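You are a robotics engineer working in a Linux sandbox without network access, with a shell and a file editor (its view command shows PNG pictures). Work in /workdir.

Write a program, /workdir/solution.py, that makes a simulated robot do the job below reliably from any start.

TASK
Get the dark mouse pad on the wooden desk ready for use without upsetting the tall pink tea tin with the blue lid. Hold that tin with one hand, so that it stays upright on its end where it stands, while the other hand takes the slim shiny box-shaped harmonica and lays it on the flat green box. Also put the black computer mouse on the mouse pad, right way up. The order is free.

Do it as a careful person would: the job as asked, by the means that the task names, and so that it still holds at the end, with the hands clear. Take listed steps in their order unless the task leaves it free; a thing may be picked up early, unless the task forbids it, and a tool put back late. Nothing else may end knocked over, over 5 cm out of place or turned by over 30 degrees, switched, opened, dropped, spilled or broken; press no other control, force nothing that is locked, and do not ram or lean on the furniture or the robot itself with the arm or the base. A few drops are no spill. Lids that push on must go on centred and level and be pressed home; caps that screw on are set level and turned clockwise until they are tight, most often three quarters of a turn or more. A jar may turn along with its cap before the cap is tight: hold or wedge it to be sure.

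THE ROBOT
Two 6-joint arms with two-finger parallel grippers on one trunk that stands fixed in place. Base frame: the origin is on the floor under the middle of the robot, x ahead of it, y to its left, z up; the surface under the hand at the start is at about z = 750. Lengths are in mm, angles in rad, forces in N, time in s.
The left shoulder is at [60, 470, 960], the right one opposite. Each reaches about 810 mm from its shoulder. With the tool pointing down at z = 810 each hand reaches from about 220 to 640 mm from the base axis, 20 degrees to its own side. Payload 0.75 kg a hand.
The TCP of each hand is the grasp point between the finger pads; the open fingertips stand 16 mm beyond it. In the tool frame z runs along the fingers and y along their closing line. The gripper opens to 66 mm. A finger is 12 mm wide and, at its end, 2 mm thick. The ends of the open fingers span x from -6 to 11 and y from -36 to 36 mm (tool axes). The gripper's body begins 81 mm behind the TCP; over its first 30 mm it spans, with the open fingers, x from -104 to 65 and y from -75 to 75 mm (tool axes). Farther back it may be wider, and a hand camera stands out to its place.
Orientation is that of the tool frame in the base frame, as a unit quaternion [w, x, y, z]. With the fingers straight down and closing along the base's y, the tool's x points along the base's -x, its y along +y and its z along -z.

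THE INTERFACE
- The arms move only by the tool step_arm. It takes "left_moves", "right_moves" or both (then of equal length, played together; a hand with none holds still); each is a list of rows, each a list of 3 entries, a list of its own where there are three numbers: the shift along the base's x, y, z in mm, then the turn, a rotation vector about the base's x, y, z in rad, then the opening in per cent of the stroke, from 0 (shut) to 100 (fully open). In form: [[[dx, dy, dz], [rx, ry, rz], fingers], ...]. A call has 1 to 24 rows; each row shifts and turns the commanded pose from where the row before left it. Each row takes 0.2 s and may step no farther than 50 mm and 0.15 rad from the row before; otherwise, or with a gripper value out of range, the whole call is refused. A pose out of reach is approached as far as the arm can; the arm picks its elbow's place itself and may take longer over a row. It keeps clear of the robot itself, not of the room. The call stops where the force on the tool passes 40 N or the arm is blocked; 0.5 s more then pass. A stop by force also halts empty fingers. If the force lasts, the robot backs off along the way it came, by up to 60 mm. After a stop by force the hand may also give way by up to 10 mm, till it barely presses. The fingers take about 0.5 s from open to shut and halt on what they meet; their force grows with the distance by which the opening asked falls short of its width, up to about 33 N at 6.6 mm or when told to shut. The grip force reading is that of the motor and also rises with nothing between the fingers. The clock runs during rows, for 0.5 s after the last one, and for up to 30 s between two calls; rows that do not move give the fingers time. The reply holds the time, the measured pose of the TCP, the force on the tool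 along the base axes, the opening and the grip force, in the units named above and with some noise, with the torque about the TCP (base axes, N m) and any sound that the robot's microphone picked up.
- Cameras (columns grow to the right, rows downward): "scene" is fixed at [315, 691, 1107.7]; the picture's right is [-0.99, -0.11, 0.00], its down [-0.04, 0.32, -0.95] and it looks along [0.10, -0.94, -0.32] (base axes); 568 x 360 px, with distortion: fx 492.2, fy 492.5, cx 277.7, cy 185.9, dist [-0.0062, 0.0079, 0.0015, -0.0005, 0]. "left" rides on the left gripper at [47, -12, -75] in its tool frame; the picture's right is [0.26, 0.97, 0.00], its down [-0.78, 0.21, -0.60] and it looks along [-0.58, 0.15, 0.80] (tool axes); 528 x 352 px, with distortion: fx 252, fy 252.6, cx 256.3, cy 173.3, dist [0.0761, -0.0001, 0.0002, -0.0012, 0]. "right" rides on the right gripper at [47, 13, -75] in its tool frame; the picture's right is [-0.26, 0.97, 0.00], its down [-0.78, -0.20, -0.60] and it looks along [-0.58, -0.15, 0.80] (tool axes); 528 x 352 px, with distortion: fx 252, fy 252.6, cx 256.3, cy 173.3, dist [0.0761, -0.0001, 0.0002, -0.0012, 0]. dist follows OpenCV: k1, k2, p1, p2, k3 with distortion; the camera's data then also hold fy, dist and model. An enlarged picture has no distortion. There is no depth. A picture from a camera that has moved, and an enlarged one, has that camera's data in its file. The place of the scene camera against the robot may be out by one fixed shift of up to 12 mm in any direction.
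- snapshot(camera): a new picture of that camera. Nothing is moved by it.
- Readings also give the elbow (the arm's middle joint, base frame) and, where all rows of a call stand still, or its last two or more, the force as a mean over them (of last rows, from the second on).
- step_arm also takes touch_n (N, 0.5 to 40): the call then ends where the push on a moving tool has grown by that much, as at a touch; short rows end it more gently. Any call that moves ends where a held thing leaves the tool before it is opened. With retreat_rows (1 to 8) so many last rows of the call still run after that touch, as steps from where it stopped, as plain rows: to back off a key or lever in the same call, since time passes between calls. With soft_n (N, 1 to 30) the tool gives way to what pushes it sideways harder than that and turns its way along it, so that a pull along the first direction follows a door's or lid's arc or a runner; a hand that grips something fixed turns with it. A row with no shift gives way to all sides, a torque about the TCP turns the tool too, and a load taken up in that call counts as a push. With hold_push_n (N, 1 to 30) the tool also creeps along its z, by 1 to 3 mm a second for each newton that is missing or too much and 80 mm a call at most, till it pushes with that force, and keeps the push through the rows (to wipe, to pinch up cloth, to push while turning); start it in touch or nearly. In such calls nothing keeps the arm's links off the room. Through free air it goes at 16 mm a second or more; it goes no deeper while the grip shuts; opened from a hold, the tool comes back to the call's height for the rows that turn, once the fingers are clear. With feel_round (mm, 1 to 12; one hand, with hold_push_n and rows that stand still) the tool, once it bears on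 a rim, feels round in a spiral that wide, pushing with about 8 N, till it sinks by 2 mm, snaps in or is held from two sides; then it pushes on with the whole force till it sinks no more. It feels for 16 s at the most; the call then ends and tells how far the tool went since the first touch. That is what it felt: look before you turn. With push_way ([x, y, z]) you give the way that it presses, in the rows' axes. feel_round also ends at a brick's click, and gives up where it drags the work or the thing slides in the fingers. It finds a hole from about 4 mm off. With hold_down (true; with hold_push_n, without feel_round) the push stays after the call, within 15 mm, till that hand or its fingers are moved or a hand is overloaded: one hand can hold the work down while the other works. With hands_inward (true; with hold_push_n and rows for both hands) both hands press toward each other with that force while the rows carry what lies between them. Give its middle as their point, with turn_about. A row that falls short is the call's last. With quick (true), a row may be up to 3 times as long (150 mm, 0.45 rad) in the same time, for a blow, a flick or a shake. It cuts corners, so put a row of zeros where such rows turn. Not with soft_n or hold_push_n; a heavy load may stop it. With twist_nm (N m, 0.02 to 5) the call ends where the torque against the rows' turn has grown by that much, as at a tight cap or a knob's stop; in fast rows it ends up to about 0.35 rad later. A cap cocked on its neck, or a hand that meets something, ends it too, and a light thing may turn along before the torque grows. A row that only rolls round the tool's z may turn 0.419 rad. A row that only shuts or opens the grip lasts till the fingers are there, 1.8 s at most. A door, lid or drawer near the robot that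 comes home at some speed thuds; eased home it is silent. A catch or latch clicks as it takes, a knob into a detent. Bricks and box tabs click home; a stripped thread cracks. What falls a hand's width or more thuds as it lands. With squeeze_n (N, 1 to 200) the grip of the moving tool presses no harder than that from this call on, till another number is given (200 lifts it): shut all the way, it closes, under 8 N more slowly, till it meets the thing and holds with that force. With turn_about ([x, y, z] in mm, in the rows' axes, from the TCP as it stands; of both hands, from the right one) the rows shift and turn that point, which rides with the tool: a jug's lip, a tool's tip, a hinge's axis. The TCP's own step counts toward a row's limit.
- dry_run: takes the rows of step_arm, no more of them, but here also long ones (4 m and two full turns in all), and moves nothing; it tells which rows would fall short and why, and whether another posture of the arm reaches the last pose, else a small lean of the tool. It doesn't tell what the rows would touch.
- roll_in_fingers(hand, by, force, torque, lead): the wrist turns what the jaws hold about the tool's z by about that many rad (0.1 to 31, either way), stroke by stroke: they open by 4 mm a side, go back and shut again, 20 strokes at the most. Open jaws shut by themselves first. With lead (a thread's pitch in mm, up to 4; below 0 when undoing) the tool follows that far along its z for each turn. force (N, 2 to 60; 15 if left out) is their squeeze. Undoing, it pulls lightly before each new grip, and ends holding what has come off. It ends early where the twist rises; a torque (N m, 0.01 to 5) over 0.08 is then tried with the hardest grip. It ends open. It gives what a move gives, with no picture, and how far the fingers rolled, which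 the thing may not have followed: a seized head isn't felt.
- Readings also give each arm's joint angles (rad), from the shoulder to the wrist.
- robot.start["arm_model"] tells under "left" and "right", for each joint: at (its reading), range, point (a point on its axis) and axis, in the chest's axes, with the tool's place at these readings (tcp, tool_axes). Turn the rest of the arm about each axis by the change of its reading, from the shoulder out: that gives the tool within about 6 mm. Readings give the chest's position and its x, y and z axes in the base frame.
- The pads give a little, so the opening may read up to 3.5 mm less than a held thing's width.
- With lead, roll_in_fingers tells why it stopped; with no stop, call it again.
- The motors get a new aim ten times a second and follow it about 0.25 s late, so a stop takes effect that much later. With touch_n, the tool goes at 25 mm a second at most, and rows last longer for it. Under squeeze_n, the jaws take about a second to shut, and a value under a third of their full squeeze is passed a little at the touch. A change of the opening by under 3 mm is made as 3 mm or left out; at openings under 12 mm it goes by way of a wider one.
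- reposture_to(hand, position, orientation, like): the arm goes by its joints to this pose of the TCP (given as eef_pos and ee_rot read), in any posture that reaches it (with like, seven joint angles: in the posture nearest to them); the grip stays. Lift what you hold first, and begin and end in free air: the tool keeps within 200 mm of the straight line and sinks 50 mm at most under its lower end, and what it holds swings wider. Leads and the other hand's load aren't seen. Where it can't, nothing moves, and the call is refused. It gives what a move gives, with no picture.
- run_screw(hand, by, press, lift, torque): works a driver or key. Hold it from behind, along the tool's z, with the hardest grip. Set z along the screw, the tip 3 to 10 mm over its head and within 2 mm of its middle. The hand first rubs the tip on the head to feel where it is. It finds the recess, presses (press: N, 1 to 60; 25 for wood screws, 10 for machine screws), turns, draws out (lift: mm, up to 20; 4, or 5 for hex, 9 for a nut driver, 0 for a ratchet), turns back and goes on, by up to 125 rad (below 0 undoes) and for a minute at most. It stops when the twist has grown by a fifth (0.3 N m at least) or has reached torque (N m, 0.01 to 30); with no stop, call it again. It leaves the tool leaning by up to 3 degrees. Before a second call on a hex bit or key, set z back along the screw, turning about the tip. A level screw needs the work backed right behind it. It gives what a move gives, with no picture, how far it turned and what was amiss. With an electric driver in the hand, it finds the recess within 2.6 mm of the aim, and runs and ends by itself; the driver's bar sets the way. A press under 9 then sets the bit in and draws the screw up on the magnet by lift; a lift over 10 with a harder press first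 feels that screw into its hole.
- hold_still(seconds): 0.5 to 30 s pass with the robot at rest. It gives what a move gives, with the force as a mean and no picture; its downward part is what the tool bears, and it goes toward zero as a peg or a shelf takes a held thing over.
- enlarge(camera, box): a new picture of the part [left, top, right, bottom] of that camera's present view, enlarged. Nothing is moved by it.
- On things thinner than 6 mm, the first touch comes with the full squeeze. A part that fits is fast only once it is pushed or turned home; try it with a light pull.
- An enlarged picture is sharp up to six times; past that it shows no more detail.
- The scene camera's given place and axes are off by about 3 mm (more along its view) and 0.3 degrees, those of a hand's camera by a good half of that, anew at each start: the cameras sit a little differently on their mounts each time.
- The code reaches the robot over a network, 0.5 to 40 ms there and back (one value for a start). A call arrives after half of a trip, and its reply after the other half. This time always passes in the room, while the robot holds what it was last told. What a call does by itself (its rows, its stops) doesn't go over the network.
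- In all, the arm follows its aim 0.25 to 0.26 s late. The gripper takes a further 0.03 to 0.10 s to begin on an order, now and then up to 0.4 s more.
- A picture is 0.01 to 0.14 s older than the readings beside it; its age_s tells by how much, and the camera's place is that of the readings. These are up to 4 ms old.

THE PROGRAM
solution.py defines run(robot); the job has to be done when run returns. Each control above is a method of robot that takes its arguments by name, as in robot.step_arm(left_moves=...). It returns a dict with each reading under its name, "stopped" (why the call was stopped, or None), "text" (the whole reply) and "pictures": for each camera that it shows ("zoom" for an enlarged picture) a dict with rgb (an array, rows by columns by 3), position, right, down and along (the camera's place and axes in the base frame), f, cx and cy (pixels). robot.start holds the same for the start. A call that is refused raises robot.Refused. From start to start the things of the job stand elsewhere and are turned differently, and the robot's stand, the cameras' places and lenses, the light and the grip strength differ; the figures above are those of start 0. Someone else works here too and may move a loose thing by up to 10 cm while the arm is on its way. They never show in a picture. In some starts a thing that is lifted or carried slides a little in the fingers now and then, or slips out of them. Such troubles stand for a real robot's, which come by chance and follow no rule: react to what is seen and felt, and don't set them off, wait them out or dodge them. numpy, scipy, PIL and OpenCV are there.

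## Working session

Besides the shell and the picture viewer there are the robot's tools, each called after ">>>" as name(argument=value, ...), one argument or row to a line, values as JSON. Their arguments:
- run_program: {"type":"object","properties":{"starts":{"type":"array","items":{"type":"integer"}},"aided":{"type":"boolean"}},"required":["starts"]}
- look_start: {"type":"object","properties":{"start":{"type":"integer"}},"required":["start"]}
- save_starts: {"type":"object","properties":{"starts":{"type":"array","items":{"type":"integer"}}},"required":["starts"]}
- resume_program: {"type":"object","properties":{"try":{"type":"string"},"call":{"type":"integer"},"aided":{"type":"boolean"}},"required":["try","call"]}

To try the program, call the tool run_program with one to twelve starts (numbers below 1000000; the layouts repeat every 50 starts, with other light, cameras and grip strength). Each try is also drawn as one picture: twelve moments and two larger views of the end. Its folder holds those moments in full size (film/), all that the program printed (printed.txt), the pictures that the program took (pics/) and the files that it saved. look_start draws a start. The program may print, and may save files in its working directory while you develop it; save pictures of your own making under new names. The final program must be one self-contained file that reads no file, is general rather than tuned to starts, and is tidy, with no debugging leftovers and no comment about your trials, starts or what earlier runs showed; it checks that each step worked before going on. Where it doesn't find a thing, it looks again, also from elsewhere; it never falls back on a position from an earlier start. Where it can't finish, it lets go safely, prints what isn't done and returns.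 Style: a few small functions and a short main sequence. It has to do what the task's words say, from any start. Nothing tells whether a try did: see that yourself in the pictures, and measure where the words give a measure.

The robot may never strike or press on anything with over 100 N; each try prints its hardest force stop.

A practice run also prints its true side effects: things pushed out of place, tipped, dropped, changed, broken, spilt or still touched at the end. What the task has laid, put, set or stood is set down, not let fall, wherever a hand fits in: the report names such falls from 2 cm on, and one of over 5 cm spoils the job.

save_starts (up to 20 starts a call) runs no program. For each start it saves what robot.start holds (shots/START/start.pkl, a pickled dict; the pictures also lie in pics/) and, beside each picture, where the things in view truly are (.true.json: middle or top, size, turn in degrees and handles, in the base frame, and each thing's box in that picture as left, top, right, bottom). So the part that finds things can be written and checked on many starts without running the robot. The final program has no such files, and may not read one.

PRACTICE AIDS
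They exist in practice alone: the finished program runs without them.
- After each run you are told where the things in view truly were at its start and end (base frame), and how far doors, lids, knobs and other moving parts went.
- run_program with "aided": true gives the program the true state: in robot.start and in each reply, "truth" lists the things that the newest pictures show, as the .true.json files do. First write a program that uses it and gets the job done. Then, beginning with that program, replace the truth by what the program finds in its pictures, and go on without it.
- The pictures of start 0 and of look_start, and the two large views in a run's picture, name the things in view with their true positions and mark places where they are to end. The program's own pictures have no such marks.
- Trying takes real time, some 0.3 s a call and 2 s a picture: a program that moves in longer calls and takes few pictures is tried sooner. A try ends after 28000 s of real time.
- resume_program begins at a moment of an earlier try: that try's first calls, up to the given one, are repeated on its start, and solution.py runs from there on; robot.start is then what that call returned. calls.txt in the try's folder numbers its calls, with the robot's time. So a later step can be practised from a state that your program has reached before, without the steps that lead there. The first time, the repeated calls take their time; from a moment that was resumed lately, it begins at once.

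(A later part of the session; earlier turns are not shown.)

```bash
cd /workdir; cat src/p4_survey.py src/x0_log.py
```

```text
# ---------------------------------------------------------------- looking

def aimed(azimuth, lean, roll):
    """Tool axes that lean from straight down toward an azimuth and are rolled about the vertical."""
    return rot(2, azimuth) @ rot(1, -lean) @ rot(2, roll - azimuth) @ DOWN


def viewpoint(arm, target, distance, wrist_roll, places):
    """Joint angles from which the camera sees target over the fingers, as steeply as may be."""
    sight = arm.mount[0] @ [0, -.33, .94]
    blockers = {name: at for name, at in places.items() if name == 'room' or length(at[:2] - target[:2]) > 40}

    def joints(v):
        R = aimed(v[:, 0], v[:, 1], v[:, 2])
        eye = target - (R @ sight) * v[:, 3:]
        return joints_for(arm.side, R, eye - R @ arm.mount[1]), eye

    def cost(v):
        q, eye = joints(v)
        hidden = np.minimum(room_distance(np.linspace(eye, target, 10)[:-1], blockers).min(0) - 25, 0)
        return (np.minimum(arm.clearance(q, places) - 35, 0)**2 / 10 + hidden**2 / 100 + 10 * np.maximum(.85 - q[:, 2], 0)
                + 12 * (1 - (eye[:, 2] - target[2]) / v[:, 3]) + ((v[:, 3] - distance) / 60)**2
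                + 2 * (q[:, 5] - wrist_roll)**2)

    best, _ = optimise(cost, [-4, 0, -4, .7 * distance], [4, 1, 4, 1.3 * distance])
    return joints(best[None])[0][0]


LOOKOUTS = [(aimed(way, .35, way), np.array([255., -100, 1080])) for way in (.5, .9, .1)]
REST = {'left': np.array([.2, -.7, 2.1, 0, 1.6, 0]), 'right': np.array([1., -.6, 2.1, 0, 1.6, 0])}
# Views of the pad, by point looked at (pad's frame), distance and roll of the wrist.
SURVEY = {'right': [((0, -40), 400, 1.4), ((-60, -230), 330, .6), ((20, -40), 330, -.6), ((0, -20), 400, -1.7),
                    ((0, -200), 280, -2.6)],
          'left': [((0, 0), 400, 0), ((0, 20), 360, 1.5), ((0, 0), 330, -1.5)]}
PLAINLY_SEEN = {'pad': .4, 'box': .5, 'tin': .4, 'harmonica': .25, 'mouse': .25}


class Desk:
    """What the robot knows of the desk: where the things are, and the views that show them there."""

    def __init__(self, robot):
        self.left, self.right = Arm(robot, 'left'), Arm(robot, 'right')
        self.left.other, self.right.other = self.right, self.left
        self.places, self.views = {}, []

    def without(self, *names):
        return {name: at for name, at in self.places.items() if name not in names}

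    def height_under(self, name, xy):
        """The height of the surface that a thing at xy rests on."""
        for below, top in (('box', BOX_TOP), ('pad', PAD_TOP)):
            if name not in (below, 'pad') and below in self.places:
                if thing_distance(np.r_[xy, top - 1], below, self.places[below]) < 0:
                    return top
        return DESK

    def find_pad(self):
        for R, p in LOOKOUTS:
            self.right.follow([joints_for('right', R, p)])
            self.views = [View(self.right)]
            place, quality = max((fit('pad', at, self.views, {}, 25)
                                  for at in candidates('pad', DESK, self.views, {}, (520, 80), (170, 260))),
                                 key=lambda found: found[1])
            if quality > PLAINLY_SEEN['pad']:
                self.places['room'] = self.places['pad'] = place
                return calibrate([self.left, self.right], self.views, self.places)
        raise Trouble('the mouse pad is not to be seen')

    def look_at(self, arm, target, distance, wrist_roll):
        arm.travel(viewpoint(arm, target, distance, wrist_roll, self.places), self.places)
        return View(arm)

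    def plausible(self, name, place, views):
        """A thing is in no other, shows enough of its outline, and is not the stripe that is printed on the box."""
        rest = self.without(name)
        inside = name != 'pad' and room_distance(placed(core(name)[:, :3], place), rest).min() < 0
        stripe = place[2] >= BOX_TOP and abs(np.sin(2 * (place[3] - rest['box'][3]))) < .3
        return not (inside or stripe) and sum(line.share for line in outlines(name, place, views, rest)) > .6

    def search(self, name, views):
        """Searches the pad and the desk beside it; tells whether the thing was plainly seen."""
        found, rest = [(None, 0)], self.without(name)
        for at in candidates(name, PAD_TOP, views, rest, self.places['room'][:2] + (-45, -85), (190, 250)):
            at[2] = self.height_under(name, at[:2])
            for heading in (0, np.pi) if name == 'mouse' else (0,):
                place, quality = fit(name, at + (0, 0, 0, heading), views, rest, 10)
                if self.plausible(name, place, views):
                    found.append((place, quality))
        place, quality = max(found, key=lambda entry: entry[1])
        note(f'search {name}', place, quality, [round(float(f[1]), 2) for f in found])
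        if quality > PLAINLY_SEEN[name]:
            self.places[name] = place
        return quality > PLAINLY_SEEN[name]

    def survey(self):
        """Finds the pad, calibrates both arms on it and finds the things."""
        self.find_pad()
        for arm in (self.right, self.left):
            self.search('tin', self.views)
            arm.other.travel(REST[arm.other.side], self.places)
            for spot, distance, wrist_roll in SURVEY[arm.side]:
                self.views.append(self.look_at(arm, placed(np.r_[spot, 0.], self.places['pad']), distance, wrist_roll))
                calibrate([self.left, self.right], self.views, self.places)
        for name in ('tin', 'box', 'mouse', 'harmonica'):
            if not self.search(name, self.views):
                self.find_again(name, self.right)

    def find_again(self, name, arm):
        """Looks for a thing afresh, first where it was last, then over the whole desk."""
        spots = [placed(np.r_[spot, 0.], self.places['room']) for spot in ((0, -20), (-50, -230))] * 2
        if name in self.places:
            spots = [self.places[name][:3]] * 2 + spots
        views = []
        for count, spot in enumerate(spots):
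            views.append(self.look_at(arm, spot, 320, (-.8, .8, -2, 2)[count % 4]))
            if count % 2 and self.search(name, views):
                return
        raise Trouble(f'the {name} is not to be seen')

    def still_there(self, name, view, held=None):
        """Whether a close view shows the thing about where it was; if so, its place is refined."""
        before = self.places[name]
        place, quality = fit(name, before, [view], {**self.places, **(held or {})}, 12)
        note(f'close {name}', place - before, quality)
        if quality < PLAINLY_SEEN[name] or length(place[:2] - before[:2]) > 11:
            return False
        self.places[name] = place
        return True

    def locate(self, name):
        """Looks at a thing that has been moved, or searches for it if it is not where it should be."""
        self.places[name][2] = self.height_under(name, self.places[name][:2])
        view = self.look_at(self.right, self.places[name][:3], max(280, 1.4 * SIZE[name][0]), self.right.joints()[5])
        if not self.still_there(name, view):
            self.find_again(name, self.right)


# ---- development log
import pickle, time
np.set_printoptions(precision=2, suppress=True, linewidth=200)
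LOG = {'views': [], 'notes': []}
def note(*a):
    LOG['notes'].append((len(LOG['views']), a)); open('notes.txt', 'a').write(' '.join(['[%d]' % len(LOG['views'])] + [('%.2f' % x if isinstance(x, (float, np.floating)) else str(x)) for x in a]) + '\n')
_init = View.__init__
def _logged(self, arm):
    robot = arm.robot; got = {}
    class Tap:
        def snapshot(s, camera):
            got['r'] = robot.snapshot(camera=camera); return got['r']
    arm.robot = Tap(); _init(self, arm); arm.robot = robot
    LOG['views'].append((arm.side, arm.read_joints(), arm.other.read_joints(), float(arm.read('grip_width')), got['r']['pictures'][arm.side]))
    LOG.setdefault('state', []).append(({k: v.copy() for k, v in LOG['desk'].places.items()}, arm.error.copy(), got['r'].get('truth'), arm.reading['t']))
View.__init__ = _logged
_step = Arm.step
def _logstep(self, rows, **o):
    before = tool_pose(self.side, self.read_joints()); ok = _step(self, rows, **o); r = self.reading
    T = {t['name']: (t.get('centre', t.get('top')), t.get('yaw'), t.get('tilt')) for t in r.get('truth') or [] if t['name'] in ('tea tin', 'harmonica', 'wireless mouse', 'green string box', 'mouse pad')}
    T.update({t['name']: t['now'] for t in r.get('truth') or [] if abs(t.get('now', 0)) > .05})
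    LOG.setdefault('steps', []).append(dict(side=self.side, t=r['t'], n=len(rows), shift=np.sum([a for a, b in rows], 0), spin=np.sum([b for a, b in rows], 0), before=before, after=tool_pose(self.side, self.read_joints()), pose=self.pose(), opening=self.opening, o=o, truth=T, views=len(LOG['views']),
        r={k: v for k, v in r.items() if k not in ('text', 'truth', 'pictures')}))
    if not ok: note('STOP', self.side, self.reading['t'], self.reading['stopped'][:100], self.read('wrist_force'), self.joints())
    return ok
Arm.step = _logstep
_dinit = Desk.__init__
def _d(self, robot):
    _dinit(self, robot); LOG['desk'] = self
Desk.__init__ = _d
_run = run
def run(robot):
    try: _run(robot)
    except Trouble as e: print('TROUBLE', e); LOG['trouble'] = e
    finally:
        d = LOG['desk']
        pickle.dump((robot.start, None, None, LOG['views']), open('log.pkl', 'wb'))
        pickle.dump(LOG.get('steps'), open('steps.pkl', 'wb'))
        pickle.dump((LOG.get('state'), d.places, d.left.error, d.right.error), open('state.pkl', 'wb'))
```

```bash
cd /workdir; cat src/p5_skills.py
```

```text
# ---------------------------------------------------------------- holding the tin

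def crowding(arm, q, places, wanted, **options):
    """The cost of postures (first axis: stages of a move) that are close to things or stretched out."""
    return (np.maximum(wanted - arm.clearance(q, places, low=True, **options).min(0), 0)**2 / 8
            + 8 * np.maximum(.8 - q[..., 2].min(0), 0))


def in_view(R, p, back):
    """A pose drawn back and toward the camera's side, so that the camera shows what was between the fingers."""
    return R, p + back * (.9 * R[..., 0] - R[..., 2])


TIN_SPAN = 54.


def tin_grip(place, v, back=0, up=0):
    """The tin is wider than the gripper opens, so one fingertip goes on its lid and one against its wall.

    v holds the wall, the lean toward it, the lean along it and the side of the camera.
    """
    wall, lean, sideways, flip = v.T
    facing = rot(2, place[3] + np.pi / 2 * np.floor(wall))
    R = facing @ rot(1, -lean) @ rot(0, sideways) @ rot(2, np.sign(flip) * np.pi / 2) @ DOWN
    half, corner = TIN_SPAN / 2 + 1, 6 * np.abs(np.sin(sideways))
    inward = half * np.cos(lean) - corner * np.sin(lean) - SIZE['tin'][0] / 2 + 1.5 - back
    height = SIZE['tin'][2] - half * np.sin(lean) + corner * np.cos(lean) + up
    return R, place[:3] + apply(facing, np.stack([inward, 0 * inward, height], -1)) - R @ FINGERTIP


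def before_tin(place, v):
    """A pose above the lid from which the camera shows the whole tin."""
    return in_view(*tin_grip(place, v, 20, 30), 45)


def plan_tin_grip(desk):
    """Chooses a grip on the tin that leaves the right hand room at the harmonica."""
    v, _ = plan_grasp(desk, 'harmonica', desk.places['harmonica'], other_q=REST['left'])
    taking = joints_for('right', *grasp_pose('harmonica', desk.places['harmonica'], v, up=20))

    def cost(v):
        q = np.stack([joints_for('left', *pose(desk.places['tin'], v)) for pose in (tin_grip, before_tin)])
        return (crowding(desk.left, q, desk.without('tin'), 25, other_q=REST['right'])
                + crowding(desk.left, q[:1], desk.without('tin'), 50, other_q=taking) / 10
                + ((v[:, 1] - .62) / .15)**2 + (v[:, 2] / .4)**2)

    best, least = optimise(cost, [0, .5, -.8, -1], [3.99, .85, .8, 1], 2500)
    note('tin grip', best, least)
    return best


def holds_tin(arm):
    return arm.bearing and arm.read('grip_width') > TIN_SPAN - 8 and arm.read('finger_force') > 2


def hold_tin(desk):
    """Steadies the tin with the left hand and leaves that hand pressing on it."""
    arm = desk.left
    let_go_of_tin(desk)
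    desk.right.travel(REST['right'], desk.places)
    for _ in range(4):
        v = plan_tin_grip(desk)
        arm.travel(joints_for('left', *before_tin(desk.places['tin'], v)), desk.places)
        arm.settle(*before_tin(desk.places['tin'], v), 8)
        if desk.still_there('tin', View(arm)):
            arm.opening = TIN_SPAN
            arm.settle(*tin_grip(desk.places['tin'], v, 10, 20), 3)
            arm.settle(*tin_grip(desk.places['tin'], v, 5, 9), 2)
            arm.follow([joints_for('left', *tin_grip(desk.places['tin'], v, 0, 5))], 3)
            sunk = arm.press(18)
            note('pressed', sunk, arm.pose()[1] - tin_grip(desk.places['tin'], v)[1], arm.read('wrist_force'), arm.read('grip_width'))
            arm.grip(TIN_SPAN - 10, squeeze_n=13)
            note('squeezed', arm.read('grip_width'), arm.read('finger_force'))
            arm.grip(TIN_SPAN - 10, squeeze_n=7)
            arm.bearing = 14
            off = arm.pose()[1] - tin_grip(desk.places['tin'], v)[1]
            note('held', off, arm.read('wrist_force'), arm.read('grip_width'), arm.read('finger_force'))
            if sunk < 13 and length(off) < 10 and holds_tin(arm):
                return
            let_go_of_tin(desk)
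        desk.find_again('tin', arm)
    raise Trouble('the tin could not be held')


def let_go_of_tin(desk):
    arm = desk.left
    if arm.opening < STROKE:
        note('tin after', arm.pose()[1], arm.read('wrist_force'), arm.read('grip_width'), arm.read('finger_force'))
        arm.bearing = 0
        arm.grip(STROKE)
        R, p = arm.pose()
        arm.settle(R, p + 25 * UP - 12 * R[:, 2], 6)
        arm.settle(R, p + 50 * UP - 30 * R[:, 2], 8)


# ---------------------------------------------------------------- picking up

GOAL = {'harmonica': 'box', 'mouse': 'pad'}
OPENING = {'harmonica': 54., 'mouse': STROKE}
# The range of a grasp (the camera's side, pitch, roll, skew, place along the thing), and its usual spread.
# The mouse is widest at its base, and is taken there, level, just behind its side buttons.
GRASPS = {'harmonica': ([-1, -1.1, -.5, -.5, -32], [1, 1.1, .5, .5, 32], [np.inf, .7, .18, .25, 25]),
          'mouse': ([-1, -1, -.15, -.02, -13], [1, 1, .02, .02, -12], [np.inf, .6, .08, .25, np.inf])}


def grasp_pose(name, place, v, up=0, back=0):
    """The tool's pose across a thing; higher up it keeps a little to the left, clear of the mouse's side buttons."""
    flip, pitch, roll, skew, along = v.T
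    across = rot(2, place[..., 3] + skew)
    R = across @ rot(0, roll) @ rot(1, pitch) @ rot(2, np.pi * (flip > 0)) @ DOWN
    tips = np.stack([-8 * np.sin(pitch), np.full_like(pitch, up / 10),
                     2.5 + (OPENING[name] / 2 + 2) * np.abs(np.sin(roll)) + 6 * np.abs(np.sin(pitch)) + up], -1)
    middle = place[..., :3] + along[..., None] * rot(2, place[..., 3])[..., 0]
    return in_view(R, middle + apply(across, tips) - R @ FINGERTIP, back)


def spots(desk, name, v):
    """Places on a thing's goal, by two numbers from -1 to 1 and the yaw; on the box there is only the middle."""
    goal = GOAL[name]
    own = np.c_[v[:, :2] * (np.array(SIZE[goal][:2]) / 2 - 65).clip(0), np.full(len(v), SIZE[goal][2])]
    return np.c_[placed(own, desk.places[goal]), v[:, 2]]


def least_pitch(desk, name):
    """How far the hand has to lean to reach a free spot of a thing's goal."""
    rest = desk.without(name, GOAL[name])

    def cost(v):
        spot = spots(desk, name, v)
        q = joints_for('right', *grasp_pose(name, spot, np.pad(v[:, 3:], ((0, 0), (0, 3)))))
        tight = np.maximum(SIZE[name][0] / 2 + 10 - room_distance(spot[:, :3] + 20 * UP, rest), 0)
        return crowding(desk.right, q[None], rest, 20) + tight + 2 * v[:, 4]

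    return optimise(cost, [-1, -1, -4, -1, 0], [1, 1, 4, 1, 1])[0][4]


def plan_grasp(desk, name, place, pitch=0, effort=(3000, 8), **options):
    """The best grasp of a thing at place with at least that pitch, and its cost."""
    low, high, usual = GRASPS[name]

    def cost(v):
        q = np.stack([joints_for('right', *grasp_pose(name, place, v, *away)) for away in ((0, 0), (30, 0), (25, 45))])
        return (crowding(desk.right, q, desk.without(name), 12, opening=OPENING[name], **options)
                + (np.maximum(pitch - np.abs(v[:, 1]), 0) / .04)**2 + ((v / usual)**2).sum(1))

    return optimise(cost, low, high, *effort)


# Where along a thing it may be pushed: at its ends to turn it, at its middle to shift it.
# On the mouse these points are clear of the side buttons.
PUSH_POINTS = {'harmonica': (-38, 0, 38), 'mouse': (-42, -18, 42)}


def pushed(name, place, along, travel):
    """Where a thing gets whose point along is pushed across it by travel mm."""
    lever, gyration = along * (abs(along) > 20), .35 * SIZE[name][0]
    angle, shift = travel * np.array([lever, gyration**2]) / (lever**2 + gyration**2)
    return place + np.r_[shift * rot(2, place[3] + angle / 2)[:, 1], angle]


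def push_pose(name, place, along, travel, w, share, gap=0, up=0, back=0):
    """The pose of the shut fingers at a share of a push; w holds their azimuth, lean, roll and height.

    Fingers that lean over the thing meet it above their tips.
    """
    side, R, now = -np.sign(travel), aimed(*w.T[:3]), pushed(name, place, along, share * travel)
    run = R[..., 2] @ rot(2, (place[3] + now[3]) / 2) / -R[..., 2, 2:]
    slope = np.tan(np.clip(np.arctan(side * run[..., 1:2]) + .27, 0, 1.2))
    apart = np.abs(SHAPE[name][:, 0] - along)
    section = SHAPE[name][apart < apart.min() + 8]
    rise = section[:, 2] - w[..., 3:]
    flanks = section[:, 1] + np.where(rise > 0, slope, 1) * rise + 4 * np.hypot(1, slope)
    met_at = np.maximum(section[flanks.argmax(-1), 2] - w[..., 3], 0)
    tip = np.stack([along + run[..., 0] * met_at, side * (flanks.max(-1) + gap), w[..., 3] + up], -1)
    contact = np.array([along, side * SIZE[name][1] / 3, 0])
    return in_view(R, placed(tip, place) + placed(contact, now) - placed(contact, place) - R @ FINGERTIP, back)


def free_room(desk, name, place):
    """The gap from a thing at place to the nearest thing that it could run into."""
    edge = placed(SHAPE[name] * (1, 1, 0) + UP, place)
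    to_pad = thing_distance(edge, 'pad', desk.places['pad']).min() if place[2] < PAD_TOP else np.inf
    return min(room_distance(edge, desk.without(name)).min(), to_pad)


def plan_push(desk, name, pitch, along, travel):
    """The best way to make a push, and the cost of that with the grasp that is to follow."""
    place, ahead = desk.places[name], np.sign(travel) * rot(2, desk.places[name][3])[:, 1]

    def cost(w):
        poses = [push_pose(name, place, along, travel, w, *stage) for stage in ((0, 10, 35, 45), (0, 10), (.5,), (1,))]
        R, p = poses[0]
        sight = apply(np.swapaxes(R, 1, 2), place[:3] - p) - desk.right.mount[1]
        over_buttons = (name == 'mouse' and along > 0) * 30 + 1
        return (crowding(desk.right, np.stack([joints_for('right', *pose) for pose in poses]), desk.without(name), 10, opening=0)
                + 20 * np.maximum(.93 - sight @ desk.right.mount[0][:, 2] / length(sight), 0)
                + over_buttons * np.maximum(-R[:, :, 2] @ ahead, 0) + w[:, 1]**2 + (w[:, 3] / 20)**2)

    way = [pushed(name, place, along, share * travel) for share in (0, .3, .6, 1)]
    gaps = [free_room(desk, name, at) for at in way]
    total = max(min(gaps[0], 12) - min(gaps), 0)**2 / 8 + (travel / 70)**2
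    if total > 12:
        return np.inf, None
    w, least = optimise(cost, [-1.5, 0, -4, 8], [2, 1.1, 4, .6 * SIZE[name][2]], 600, 6)
    if total + least > 24:
        return np.inf, None
    return total + least + hardship(plan_grasp(desk, name, way[-1], pitch, (600, 5))[1]), (along, travel, w)


def hardship(cost):
    """A grasp's cost on the scale of pushes; from 16 on the hand may brush something."""
    return 4 * np.log1p(cost / 3) + 12 * (cost > 16)


def approach(desk, name, pose):
    """Brings the open right hand to a pose over a thing; tells whether the thing is still there."""
    desk.right.opening = STROKE
    desk.right.travel(joints_for('right', *pose), desk.places)
    desk.right.settle(*pose, 8)
    return desk.still_there(name, View(desk.right))


def back_off(arm, opening):
    """Stops bearing down, opens the fingers and lifts them clear."""
    arm.follow([arm.joints()])
    arm.grip(opening)
    arm.load = NO_LOAD
    R, p = arm.pose()
    arm.settle(R, p + 50 * UP, 8, 10)


def push(desk, name, along, travel, w):
    arm = desk.right

    def pose(*stage):
        return push_pose(name, desk.places[name], along, travel, w, *stage)

    if approach(desk, name, pose(0, 10, 35, 45)):
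        arm.grip(0, squeeze_n=10)
        arm.settle(*pose(0, 10, 35), 4)
        if arm.settle(*pose(0, 10), 2.5, 8):
            arm.follow([joints_for('right', *pose(*stage)) for stage in [*np.linspace(0, 1, 8)[:, None], (1, 8)]], 6)
            desk.places[name] = pushed(name, desk.places[name], along, travel)
        back_off(arm, 0)
        arm.grip(STROKE)


def holds(arm, name):
    return {'harmonica': 19 < arm.read('grip_width') < 42, 'mouse': 52 < arm.read('grip_width') < 65}[name]


def grasp(desk, name, v):
    """Takes a thing with the right hand, fingertips on the desk; tells whether it is held."""
    arm = desk.right
    if not approach(desk, name, grasp_pose(name, desk.places[name], v, 25, 45)):
        return False
    arm.opening = OPENING[name]
    arm.settle(*grasp_pose(name, desk.places[name], v, 30), 3)
    arm.settle(*grasp_pose(name, desk.places[name], v, 18), 2, 8)
    down = arm.settle(*grasp_pose(name, desk.places[name], v, 2), 3, 5)
    arm.press(13 + 12 * abs(v[2]))
    note('down', (arm.pose()[1] - grasp_pose(name, desk.places[name], v)[1]) @ rot(2, desk.places[name][3]), arm.read('wrist_force'))
    if down:
        arm.grip(0, squeeze_n=30)
        note('closed', arm.read('grip_width'), arm.read('finger_force'))
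        if holds(arm, name):
            return True
    back_off(arm, OPENING[name])
    return False


def pick(desk, name):
    """Grasps a thing, or only turns it if it lies badly for the hand; gives the load, if there is one."""
    pitch = least_pitch(desk, name)
    v, cost = plan_grasp(desk, name, desk.places[name], pitch)
    note('grasp', name, pitch, v, cost)
    if cost > 7:
        total, best = min((plan_push(desk, name, pitch, along, way * travel) for along in PUSH_POINTS[name]
                           for way in (1, -1) for travel in (22, 38, 54, 70, 90)), key=lambda plan: plan[0])
        note('shove', best, total)
        if total < hardship(cost):
            return push(desk, name, *best)
    if cost > 45:
        raise Trouble(f'the {name} lies where the hand cannot take it')
    return Load(desk, name, v) if grasp(desk, name, v) else None


# ---------------------------------------------------------------- carrying and setting down

CARRY_HEIGHT = 778.


class Load:
    """A thing in the right hand, which has squared it up. Its place has a fifth number: its roll."""

    def __init__(self, desk, name, v):
        self.desk, self.name, self.arm = desk, name, desk.right
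        self.R, self.p = grasp_pose(name, np.zeros(4), v * (1, 1, 0, 0, 1), -2.5)
        self.arm.load = np.array([(4, *(ball[:3] - self.p) @ self.R, ball[3]) for ball in core(name)])
        del desk.places[name]

    def place(self):
        R, p = self.arm.pose()
        M = R @ self.R.T
        return np.r_[p - M @ self.p, np.arctan2(M[1, 0], M[0, 0]), np.arcsin(M[2, 1])]

    def joints(self, place):
        turned = rot(2, place[..., 3]) @ rot(0, place[..., 4])
        return joints_for('right', turned @ self.R, place[..., :3] + turned @ self.p)

    def plan(self):
        """A low way over the desk to a free spot of the goal (on the box: along a diagonal)."""
        goal, start = GOAL[self.name], self.place()
        rest, opening = self.desk.without(goal), OPENING[self.name]
        start[2] = CARRY_HEIGHT

        def ways(v):
            spot = np.c_[spots(self.desk, self.name, v) + (0, 0, 0, start[3]), np.zeros(len(v))]
            end = np.where(np.arange(5) == 2, CARRY_HEIGHT, spot)
            via = (start + end) / 2 + v[:, 3:]
            return np.concatenate([np.linspace(start + 0 * end, via, 6), np.linspace(via, end, 6)[1:], [spot]])

        def cost(v):
            way = ways(v)
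            q = self.joints(way)
            return (crowding(self.arm, q[2:], rest, 16, opening=opening) + crowding(self.arm, q[1:2], rest, 8, opening=opening)
                    + crowding(self.arm, q[-1:], rest, 35, opening=opening) / 20 + (np.diff(q, axis=0)**2).sum((0, 2))
                    + (v[:, :2]**4).sum(1) + length(v[:, 3:5]) / 100 + v[:, 5] / 8 + (v[:, 6:]**2).sum(1)
                    + 8 * (goal == 'box') * np.cos(2 * (way[-1, :, 3] - self.desk.places[goal][3]))**2)

        best, least = optimise(cost, [-1, -1, -3.3, -150, -150, 0, -1, -.3], [1, 1, 3.3, 150, 150, 40, 1, .3], 1000, 10)
        note('carry', best, least)
        if least > 60:
            raise Trouble(f'there is no way for the {self.name} to the {goal}')
        return ways(best[None])[:, 0]

    def carry(self):
        """Goes to above the goal as last seen; gives the spot on it, or None if the thing has slipped out."""
        way = self.plan()
        for stretch, pace in ((way[:1], 8), (way[1:6], 18), (way[6:-1], 18)):
            now = self.place()
            now[3] += np.round((stretch[0, 3] - now[3]) / (2 * np.pi)) * 2 * np.pi
            self.arm.follow(self.joints(densely([now, *stretch], 4)), pace)
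            if not holds(self.arm, self.name):
                return None
        return way[-1]

    def set_down(self, spot=None):
        """Lowers the thing by the soft shoulder till it rests on the spot, or on what is under it, and lets go."""
        spot = self.place() if spot is None else spot
        spot[2] = self.desk.height_under(self.name, spot[:2])
        if holds(self.arm, self.name):
            above = self.joints(spot)
            above[1] -= 18 / length(spot[:3] - SHOULDER['right'])
            self.arm.settle(*tool_pose('right', above), 4)
            self.arm.press(self.place()[2] - spot[2] + 9)
        self.desk.places[self.name] = np.r_[self.place()[:2], spot[2], self.place()[3]]
        note('set', self.place() - spot, self.arm.read('wrist_force'), self.arm.read('grip_width'))
        back_off(self.arm, OPENING[self.name])


def deliver(desk, load):
    """Carries a load to its goal, makes sure that the box is still there, and sets the load down."""
    goal, spot = GOAL[load.name], None
    try:
        for _ in range(3):
            spot, before = load.carry(), desk.places[goal]
            if spot is None or goal == 'pad':
                break
            if desk.still_there(goal, View(load.arm), {load.name: load.place()}):
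                spot[:2] += desk.places[goal][:2] - before[:2]
                break
            spot, q = None, load.arm.joints()
            desk.find_again(goal, load.arm)
            load.arm.travel(q, desk.places)
    finally:
        load.set_down(spot)


def lies_on_goal(desk, name):
    goal = GOAL[name]
    own = (desk.places[name][:3] - desk.places[goal][:3]) @ rot(2, desk.places[goal][3])
    return (np.abs(own[:2]) < np.array(SIZE[goal][:2]) / 2 - {'box': 30, 'pad': 50}[goal]).all()


def bring(desk, name):
    """Brings a thing onto its goal, looking again and starting over after a push, a miss or a slip."""
    for _ in range(10):
        if name == 'harmonica' and not holds_tin(desk.left):
            hold_tin(desk)
        load = pick(desk, name)
        if load:
            deliver(desk, load)
            desk.locate(GOAL[name])
        desk.locate(name)
        if lies_on_goal(desk, name):
            return
    raise Trouble(f'the {name} could not be brought onto the {GOAL[name]}')


def move_harmonica(desk):
    try:
        bring(desk, 'harmonica')
    finally:
        let_go_of_tin(desk)
        desk.left.travel(REST['left'], desk.places)


def run(robot):
    desk = Desk(robot)
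    desk.survey()
    for job in (move_harmonica, lambda desk: bring(desk, 'mouse')):
        try:
            job(desk)
        except Trouble as trouble:
            print('Not done:', trouble)
    desk.right.travel(REST['right'], desk.places)
```

```bash
cd /workdir; ls dev; for f in build.py fake.py feas3.py data.py hb.py mb.py nn.sh opts.py; do echo "=== $f"; cat dev/$f; done; ls; ls tries 2>/dev/null | tail -30
```

```text
__pycache__
a.txt
all_top.py
b.txt
build.py
data.py
dbg.py
ed.py
fake.py
feas.py
feas2.py
feas3.py
fit0.py
fit_005_start21.png
fit_005_start6.png
fitj.py
gt.py
hand.py
hard.py
hb.py
kin.py
lib.py
m1.png
m2.png
mb.py
mont.py
multi.py
need.py
nn.sh
onpad.py
opts.py
ortho.py
ortho_raw.npy
ov.py
ov2.py
ov3.py
plan0.py
plot.py
pu.py
ref.npz
ref.py
shell.npy
shell.py
show.py
slack.py
st.py
steps.py
stops.py
summ.py
tau.py
tin.py
tops.py
tr.py
vis.py
wide.py
=== build.py
import sys,glob
parts=sys.argv[2:]
open(sys.argv[1],'w').write(''.join(open(glob.glob(f'/workdir/src/{p}*.py')[0]).read() for p in parts))
=== fake.py
"""Kinematic stand-in for the robot with flat-coloured pictures, to try the flow offline."""
import sys,os,numpy as np,time,cv2,traceback; sys.path.insert(0,'/workdir')
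import solution as S
from lib import load,truth,padxy,STARTS,proj
from feas2 import places_of
COL={'pad':(85,55,45),'box':(50,120,60),'tin':(120,130,190),'harmonica':(200,200,200),'mouse':(35,30,32)}
class Fake:
    def __init__(s,n,P=None):
        s.start=load(n); s.r=dict(s.start); s.r['stopped']=None; s.P=P or places_of(truth(n),padxy(n)); s.P['room']=s.P['pad']; s.cmd={}; s.minc={}; s.rows=0; s.held=None
        s.mount={h:S.Arm(s,h).mount for h in S.SHOULDER}
    def q(s,h): return np.delete(s.r[h+'_joint angles'],2)*S.JOINT_SIGNS[h]
    def step_arm(s,left_moves=None,right_moves=None,**k):
        s.r=dict(s.r)
        for h,m in(('left',left_moves),('right',right_moves)):
            if not m: continue
            Q=[s.q(h)]; s.cmd.setdefault(h,S.tool_pose(h,Q[0]))
            for d,w,g in m:
                assert np.linalg.norm(d)<=50 and np.linalg.norm(w)<=.15,(d,w)
                R,p=s.cmd[h]=S.turn(w)@s.cmd[h][0],s.cmd[h][1]+d; q=S.joints_for(h,R,p); q[1]=np.clip(Q[-1][1],q[1]-.022,q[1]+.022); s.rows+=1
                for _ in range(60):
                    R,p=S.tool_pose(h,q); tips=p+(S.FINGERTIP+[[0,g*.33,0],[0,-g*.33,0]])@R.T
                    if tips[:,2].min()>750 and not (h=='left' and S.thing_distance(tips[tips[:,2].argmax()],'tin',s.P['tin'])<0): break
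                    q[1]-=.001
                d=p-S.tool_pose(h,Q[-1])[1]; Q.append(q); tip=p+R@S.FINGERTIP
                if h=='right' and g==0 and not s.held and hasattr(s,'push') or (h=='right' and g==0 and not s.held and s.r[h+'_grip_width']<5):
                    for n in('mouse','harmonica'):
                        for _ in range(30):
                            if S.thing_distance(tip*[1,1,0]+[0,0,s.P[n][2]+8],n,s.P[n])<4 and tip[2]<775:
                                at=s.P[n]; u=np.array(d[:2])/(np.linalg.norm(d[:2])+1e-9); r=tip[:2]-at[:2]; a=r[0]*u[1]-r[1]*u[0]; c=.3*S.SIZE[n][0]
                                s.P[n]=at+np.r_[u*c*c,0,a]/(a*a+c*c)
            Q=np.array(Q); assert np.abs(np.diff(Q,axis=0)).max()<.5,np.abs(np.diff(Q,axis=0)).max()
            w=max(g*.66,54*(h=='left')); s.r[h+'_finger_force']=5
            if h=='right':
                if g>0: s.held=None
                elif not s.held and s.r[h+'_grip_width']>30:
                    for n in('mouse','harmonica'):
                        if S.thing_distance(tip,n,s.P[n])<3: s.held=(n,R.T@S.rot(2,s.P[n][3]),R.T@(s.P[n][:3]-p))
                if s.held:
                    n,a,b=s.held; M=R@a; s.P[n]=np.r_[p+R@b,np.arctan2(M[1,0],M[0,0])]; w=S.SIZE[n][1]-1
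            B=S.arm_balls(w); C=S.ball_centres(h,Q[1:],B); o='left' if h=='right' else 'right'; Bo=S.arm_balls(66); Co=S.ball_centres(o,s.q(o),Bo)
            for key,v in((h[0]+'room',S.room_distance(C,{k:v for k,v in s.P.items() if k=='room' or (k=='tin' and h=='right')})-B[:,4]),('arms',S.length(C[:,:,None]-Co)-B[:,4,None]-Bo[:,4])):
                if s.rows>8: s.minc[key]=min(s.minc.get(key,999),int(v.min()))
            s.r[h+'_joint angles']=np.insert(Q[-1]*S.JOINT_SIGNS[h],2,0); s.r[h+'_grip_width']=w
        return s.r
    def hold_still(s,seconds): return s.r
    def snapshot(s,camera):
        R,p=S.tool_pose(camera,s.q(camera)); C=R@s.mount[camera][0]; pic=dict(s.start['pictures'][camera]); pic.update(position=p+R@s.mount[camera][1],right=C[:,0],down=C[:,1],along=C[:,2],dist=np.zeros(5))
        im=np.zeros((352,528,3),np.uint8)+np.uint8([170,110,65])
        for n in['pad','box']+sorted(['tin','mouse','harmonica'],key=lambda n:-S.length(s.P[n][:3]-pic['position'])):
            X=S.placed(S.SHAPE[n],s.P[n]); a=X[:,None]+np.linspace(0,1,9)[:,None,None,None]*(X-X[:,None]) if n=='pad' else X
            uv,z=proj(pic,a.reshape(-1,3)); uv=uv[z>15]
            if len(uv)>2: cv2.fillConvexPoly(im,cv2.convexHull(np.rint(uv*8).astype(np.int32)),COL[n],cv2.LINE_AA,3)
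        pic['rgb']=im; return {'pictures':{camera:pic}}
def one(n,P=None):
    d=f'/tmp/fake{n}'; os.makedirs(d,exist_ok=True); os.chdir(d); open('notes.txt','w'); S.LOG.clear(); S.LOG.update(views=[],notes=[])
    f=Fake(n%50,P); t=time.time(); msg=''; said=[]; S.print=lambda *a:said.append(str(a[-1]))
    try: S.run(f); msg=' '.join(said)
    except Exception as e: msg=repr(e) if isinstance(e,S.Trouble) else traceback.format_exc()[-500:]
    costs=' '.join('%s %.1f'%(a[0][:2],a[-1]) for k,a in S.LOG['notes'] if a[0] in('grasp','carry','tin grip','shove'))
    return '%2d %3.0fs rows %d views %d %s | %s | har %.0f mouse %s %s'%(n,time.time()-t,f.rows,len(S.LOG['views']),list(f.minc.values()),costs,S.length(f.P['harmonica'][:2]-f.P['box'][:2]),(f.P['mouse']-f.P['pad'])[:2].round(),msg)
if __name__=='__main__':
    import multiprocessing as mp
    with mp.Pool(2) as pool:
        for o in pool.imap(one,list(map(int,sys.argv[1:])) or STARTS): print(o,flush=True)
=== feas3.py
import sys,numpy as np,types,time,cv2; sys.path.insert(0,'/workdir')
import solution as S
from solution import *
from lib import load,truth,padxy,STARTS
from feas2 import places_of
S.note=lambda *a:None
def setq(arm,q): arm.reading={arm.side+'_joint angles':np.insert(q*JOINT_SIGNS[arm.side],2,0)}
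def desk_of(n):
    d=Desk(types.SimpleNamespace(start=load(n))); d.places=places_of(truth(n),padxy(n)); d.places['room']=d.places['pad']
    setq(d.left,REST['left']); setq(d.right,REST['right']); return d
def one(n):
    d=desk_of(n); out={}
    v=plan_tin_grip(d); setq(d.left,joints_for('left',*tin_grip(d.places['tin'],v)))
    for name in ('harmonica','mouse'):
        out[name]=[dict(d.places),[]]
        for _ in range(4):
            pitch=least_pitch(d,name); v,c=plan_grasp(d,name,d.places[name],pitch); out[name][1].append(c)
            if c<7: break
            tot,best=min((plan_push(d,name,pitch,al,way*an) for al in PUSH_POINTS[name] for way in (1,-1) for an in (22,38,54,70,90)),key=lambda p:p[0])
            if not tot<hardship(c): break
            out[name][1].append((tot,best)); d.places[name]=pushed(name,d.places[name],*best[:2])
        if name=='harmonica': setq(d.left,REST['left']); d.places['harmonica']=d.places['box']+(0,0,11,.785)
    return n,out
def top(P,name,w,label):
    im=np.full((300,330,3),255,np.uint8); px=lambda X:np.int32(np.c_[(300-X[:,1])/2,(800-X[:,0])/2])
    for lo,hi in BLOCKS: cv2.polylines(im,[px(placed(np.array([[lo[0],lo[1],0],[lo[0],hi[1],0],[hi[0],hi[1],0],[hi[0],lo[1],0]]),P['room']))],True,(160,160,160))
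    for k,at in P.items():
        if k!='room': cv2.polylines(im,[cv2.convexHull(px(placed(SHAPE[k],at)))],True,(0,0,0))
    cv2.circle(im,tuple(px(placed(np.array([[40.,0,0]]),P[name]))[0]),2,(0,0,0),-1)
    at=P[name]
    for tot,b in w:
        for s in (0,1):
            R,p=push_pose(name,at,*b,s); cv2.polylines(im,[px(np.array([p+R@FINGERTIP,p-100*R[:,2]]))],False,(0,0,255))
        at=pushed(name,at,*b[:2]); cv2.polylines(im,[cv2.convexHull(px(placed(SHAPE[name],at)))],True,(255,0,0))
    cv2.putText(im,label,(2,295),0,.45,(0,120,0)); return im
if __name__=='__main__':
    import multiprocessing as mp; from mont import mont; ims=[]
    with mp.Pool(2) as pool:
        for n,out in pool.imap(one,list(map(int,sys.argv[1:])) or STARTS):
            for name,(P,L) in out.items():
                if L[0]>7:
                    print(n,name[:3],*['%.0f'%x if np.isscalar(x) else '(%.0f: %d %.0f lean %.2f h %.0f)'%(x[0],*x[1][:2],x[1][2][1],x[1][2][3]) for x in L])
                    if len(L)!=3 or L[-1]>12: ims.append(top(P,name,L[1::2],'%d %s'%(n,name)))
    if ims: mont(ims[:10],'m1.png',cols=5,w=330,h=300)
=== data.py
"""logged views with the true places in the calibrated frame"""
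from show import *
import os
NAMES={'tin':('tea tin',0),'harmonica':('harmonica',0),'box':('green string box',0),'mouse':('wireless mouse',90)}
def runs(*pre): return [os.path.basename(os.path.dirname(f)) for p in pre for f in sorted(glob.glob(f'/workdir/runs/{p}*/state.pkl'))]
def labelled(f):
    A,V,T,st,P=loadstate(f); room=st[9][0]['room']; now={k:v.copy() for k,v in T.items()}; out=[]
    conv=lambda at:np.r_[placed((at[:3]-T['pad'][:3])@rot(2,T['pad'][3]),room),at[3]-T['pad'][3]+room[3]]
    for v,s in zip(V,st):
        seen=set()
        for t in s[2] or []:
            for k,(nm,d) in NAMES.items():
                if t['name']==nm: now[k]=np.r_[t['centre'][:2],t['foot_top_z'][0],np.radians(t['yaw']+d)]; seen.add(k); 
                if t['name']==nm and t.get('tilt',0)>8: seen.discard(k)
        Q={k:conv(at) for k,at in now.items()}; Q['room']=room
        for k in NAMES:
            z=Q[k][2]; Q[k][2]=min((DESK,PAD_TOP,BOX_TOP),key=lambda h:abs(h-z))
            if abs(Q[k][2]-z)>2.5: seen.discard(k)
        v.truth,v.seen,v.run,v.index,v.held=Q,seen,f,len(out),v.open.mean()<.45; out.append(v)
    return out
def diff(name,at,T):
    d=(at[:3]-T[:3])@rot(2,T[3]); per=np.radians(PER[name]); return np.r_[d[:2],(at[3]-T[3]+per/2)%per-per/2]
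if __name__=='__main__':
    ims=[];lab=[]
    for f,i in (('022_start11',10),('022_start11',11),('022_start11',14),('022_start27',10),('022_start34',10),('022_start18',10),('022_start18',14),('022_start34',13)):
        v=labelled(f)[i]; at=v.truth['harmonica']; u=v.project(placed(SHAPE['harmonica'],at)); c=u.mean(0); r=max(np.ptp(u,axis=0).max()*.65,40)
        M=np.float32([[100/r,0,100-c[0]*100/r],[0,100/r,100-c[1]*100/r]]); W=lambda im:cv2.warpAffine(im,M,(200,200),flags=cv2.INTER_CUBIC)
        a=W(bright(v.rgb,.6))
        for p in Outline(v,'harmonica',at,{}).pixels[::2]: cv2.circle(a,tuple(np.int32(M@[*p,1])),1,(0,255,255),-1)
        col=[a]
        for w,k in(((-1.4,0,1.6),90),((1/3,1/3,1/3),90),((2.5,-2.5,0),50)):
            t=W(v.colour@np.float32(w)); col.append(cv2.cvtColor(np.uint8(np.clip(100+k*(t-np.median(t)),0,255)),cv2.COLOR_GRAY2BGR))
        ims.append(np.vstack(col))
    cv2.imwrite('m1.png',np.hstack(ims))
=== hb.py
from data import *
import multiprocessing as mp
R=[labelled(f) for f in runs('019','020','021','022')]
base=SHAPE['harmonica'].copy()
def usable(v,z):
    if 'harmonica' not in v.seen or v.truth['harmonica'][2]!=z or v.arm.side!='right' or v.w<60: return False
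    return Outline(v,'harmonica',v.truth['harmonica'],v.truth).share>.7
for r in R:
    L=pickle.load(open(f'/workdir/runs/{r[0].run}/log.pkl','rb'))[3]
    for v,l in zip(r,L): v.w=l[3]
Z=BOX_TOP if 'box' in sys.argv else PAD_TOP
U=[v for r in R for v in [v for v in r if usable(v,Z)][:9]]
def cover(L,W,z): return np.array([(x*L/2,y*W/2,z) for x in(1,-1) for y in(1,-1)],float)
def trial(cfg):
    shape,w,sat=cfg; SHAPE['harmonica']=base if shape is None else cover(*shape); rng=np.random.default_rng(1); E=[]
    for v in U:
        T=v.truth['harmonica']; t=v.colour@np.float32(w)
        if sat:
            k=cv2.resize(t,(33,22),interpolation=cv2.INTER_AREA); bg=cv2.resize(cv2.medianBlur(k,5),t.shape[::-1])
            t=sat*np.tanh((t-bg)/sat)
        v.tinted=lambda *a:t
        for _ in range(2):
            d=rng.uniform(-1,1,3)*(9,5,.1); at=T+np.r_[rot(2,T[3])@[d[0],d[1],0],d[2]]
            p,q=fit('harmonica',at,[v],v.truth,12); E.append([*diff('harmonica',p,T),q,v.index>9])
    E=np.array(E); o=str(cfg)
    for m in(0,1):
        e=np.abs(E[E[:,4]==m])
        if len(e): o+=' | n%d along %.1f %.0f (>7: %d) across %.1f %.0f yaw %.2f q %.2f %.2f'%(len(e),np.median(e[:,0]),e[:,0].max(),(e[:,0]>7).sum(),np.median(e[:,1]),e[:,1].max(),np.percentile(e[:,2],90),np.percentile(e[:,3],5),np.median(e[:,3]))
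    return o
if __name__=='__main__':
    C=eval(sys.argv[1])
    with mp.Pool(2) as p:
        for o in p.imap(trial,C): print(o,flush=True)
=== mb.py
from data import *
import multiprocessing as mp
R=[labelled(f) for f in runs('019','020','021','022','023')]
for r in R:
    L=pickle.load(open(f'/workdir/runs/{r[0].run}/log.pkl','rb'))[3]
    for v,l in zip(r,L): v.w=l[3]
name=sys.argv[2]
U=[v for r in R for v in r if name in v.seen and v.w>60 and Outline(v,name,v.truth[name],v.truth).share>.5 and (v.index>=9 or v.index%3==1)]
base=SHAPE[name].copy()
def trial(cfg):
    w,k=cfg; TINT[name]=w; SHAPE[name]=base*k; rng=np.random.default_rng(1); E=[]
    for v in U:
        T=v.truth[name]; d=rng.uniform(-1,1,3)*(7,7,.1); at=T+np.r_[d[:2],0,d[2]]
        p,q=fit(name,at,[v],v.truth,12); a=rng.uniform(0,6.3); far=T+np.r_[rng.uniform(30,70)*np.array([np.cos(a),np.sin(a)]),0,rng.uniform(-.5,.5)]
        p2,q2=fit(name,far,[v],{'room':v.truth['room']},12)
        rev=fit(name,T+(0,0,0,np.pi),[v],v.truth,10)[1] if name=='mouse' else 0
        E.append([*diff(name,p,T),q,(v.index>8)+(T[2]>751 and name=='mouse'),q2*(length(p2[:2]-T[:2])>12),q-rev])
    E=np.array(E); o=str(cfg)
    for m in(0,1,2):
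        e=E[E[:,4]==m]; a=np.abs(e)
        if len(e): o+='\n   n%d bias %s along %.1f %.0f across %.1f %.0f yaw %.2f q %.2f %.2f %.2f false %.2f %.2f rev %.2f %.2f'%(len(e),e[:,:2].mean(0).round(1),np.median(a[:,0]),a[:,0].max(),np.median(a[:,1]),a[:,1].max(),np.percentile(a[:,2],90),*np.percentile(e[:,3],[0,5,50]),*np.percentile(e[:,5],[90,100]),*np.percentile(e[:,6],[0,50]))
    return o
if __name__=='__main__':
    with mp.Pool(2) as p:
        for o in p.imap(trial,eval(sys.argv[1])): print(o,flush=True)
=== nn.sh
#!/bin/bash
# notes of a run without the survey's
for d in /workdir/runs/$1_start${2:-*}; do echo "== $(basename $d)"; grep -vE '^\[[169]\] search' $d/notes.txt | sed -E 's/([0-9])\. /\1 /g; s/  */ /g; s/\[ /[/g; s/ \]/]/g; s/array//g; s/np.float[0-9]*//g' | sed -E "s/stopped in row ([0-9]+) \\((right|left) hand\\): (the force on the tool passed its limit)?/row \\1 /; s/ \\(the readings are from//; s/; the commanded.*//" | cut -c1-110; done
=== opts.py
from need import *
import solution as S
n=int(sys.argv[1]); name={'m':'mouse','h':'harmonica'}[sys.argv[2]]
d=desk_of(n)
if name=='mouse': d.places['harmonica']=d.places['box']+(0,0,11,.785)
else: v=plan_tin_grip(d); setq(d.left,joints_for('left',*tin_grip(d.places['tin'],v)))
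pitch=least_pitch(d,name); at=d.places[name]; opt=S.optimise; got=[]
def spy(*a,**k): r=opt(*a,**k); got.append(r); return r
S.optimise=spy
for al in PUSH_POINTS[name]:
  for tr in (-70,-38,38,70):
    got.clear(); tot,b=plan_push(d,name,pitch,al,tr); gaps=[free_room(d,name,pushed(name,at,al,s*tr)) for s in(0,.3,.6,1)]; o=''
    if got:
        w=got[0][0]; q=np.stack([joints_for('right',*push_pose(name,at,al,tr,w,*s)) for s in((0,10,35,45),(0,10),(.5,),(1,))]); o='push %.0f %s %s'%(got[0][1],w,why(d.right,q,d.without(name),0))
    print(al,tr,'gap %.0f'%min(gaps),o,'grasp %.0f'%plan_grasp(d,name,pushed(name,at,al,tr),pitch,(600,5))[1],'total %.0f'%tot)
dev
old
pics
runs
shots
solution.py
src
start0
```

```bash
cd /workdir; export OMP_NUM_THREADS=1 OPENBLAS_NUM_THREADS=1; python dev/build.py solution.py p1 p2 p3 p4 p5 x0; cat dev/show.py dev/need.py dev/ed.py; ls runs | sed -E 's/_start.*//' | uniq -c | tr '\n' ' '; ls runs | grep -E '^0(19|2)' | tr '\n' ' '
```

```text
from vis import *
def loadstate(f):
    A,V,T=loadlog(f); st,P,le,re_=pickle.load(open(f'/workdir/runs/{f}/state.pkl','rb')); A[0].error,A[1].error=re_,le
    return A,V,T,st,P
if __name__=='__main__':
    f=sys.argv[1]; A,V,T,st,P=loadstate(f); idx=[int(x) for x in sys.argv[2:]] or range(9,len(V))
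    ims=[draw(V[i],st[i+1][0] if i+1<len(st) else P) for i in idx]
    c=3 if len(ims)<=9 else 4
    mont(ims,'m1.png',cols=min(c,len(ims)),w=528 if c==3 else 420,h=352 if c==3 else 280,labels=['%d t%.0f'%(i,st[i][3]) for i in idx])
"""least roll needed for a grasp, per layout"""
from feas3 import *
def why(arm,q,places,opening):
    B=arm_balls(opening); C=ball_centres(arm.side,q,B); o={}
    for k in places:
        if k not in('room','pad'): o[k[:3]]=(thing_distance(C,k,places[k])-B[:,4]).min()
    o['room']=(room_distance(C,{'room':places['room']})-B[:,4]).min(); o['desk']=(C[...,:-12,2]-B[:-12,4]).min()-747
    Bo=arm_balls(66); Co=ball_centres(arm.other.side,arm.other.joints(),Bo); o['arm']=(length(C[...,None,:]-Co)-B[:,4,None]-Bo[:,4]).min()-15
    return ' '.join('%s %.0f'%kv for kv in o.items() if kv[1]<16)+' q3 %.2f'%q[...,2].min()
def one(n):
    d=desk_of(n); out=[]
    for name in ('harmonica','mouse'):
        low,high,usual=[list(x) for x in GRASPS[name]]; res=[]
        for roll in (.15,.3,.45,.6):
            low[2],high[2]=-roll,roll; usual[2]=.6
            if name=='mouse': low[4],high[4],low[3],high[3]=-24,-16,-.15,.15
            keep=GRASPS[name]; GRASPS[name]=(low,high,usual); v,c=plan_grasp(d,name,d.places[name]); GRASPS[name]=keep; res.append(c)
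            if c<6: break
        if len(res)>1:
            q=np.stack([joints_for('right',*grasp_pose(name,d.places[name],v,*a)) for a in ((0,0),(30,0),(25,50))])
            at=d.places[name]; out.append('%2d %s r %.0f rel yaw %.0f'%(n,name[:3],length(at[:2]-SHOULDER['right'][:2]),np.degrees(at[3]-np.arctan2(at[1]+470,at[0]-60))%360)+' costs '+' '.join('%.0f'%c for c in res)+' v '+str(v)+' '+why(d.right,q,d.without(name),OPENING[name]))
        d.places['harmonica']=d.places['box']+(0,0,11,.785)
    return out
if __name__=='__main__':
    import multiprocessing as mp
    with mp.Pool(2) as pool:
        for o in pool.imap(one,list(map(int,sys.argv[1:])) or STARTS):
            for l in o: print(l,flush=True)
def edit(p,*pairs):
    s=open('/workdir/'+p).read()
    for a,b in pairs:
        assert s.count(a)==1,(p,a,s.count(a)); s=s.replace(a,b)
    open('/workdir/'+p,'w').write(s)
      1 003       4 004       2 005       2 006       2 007       2 008       1 009       1 010       1 011       2 012       2 013       2 014       2 015       1 016       1 017       2 018       3 019       2 020       4 021       8 022       1 023 019_start4 019_start5 019_start6 020_start3 020_start4 021_start0 021_start12 021_start13 021_start5 022_start1 022_start11 022_start18 022_start20 022_start27 022_start29 022_start34 022_start7 023_start20 
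```

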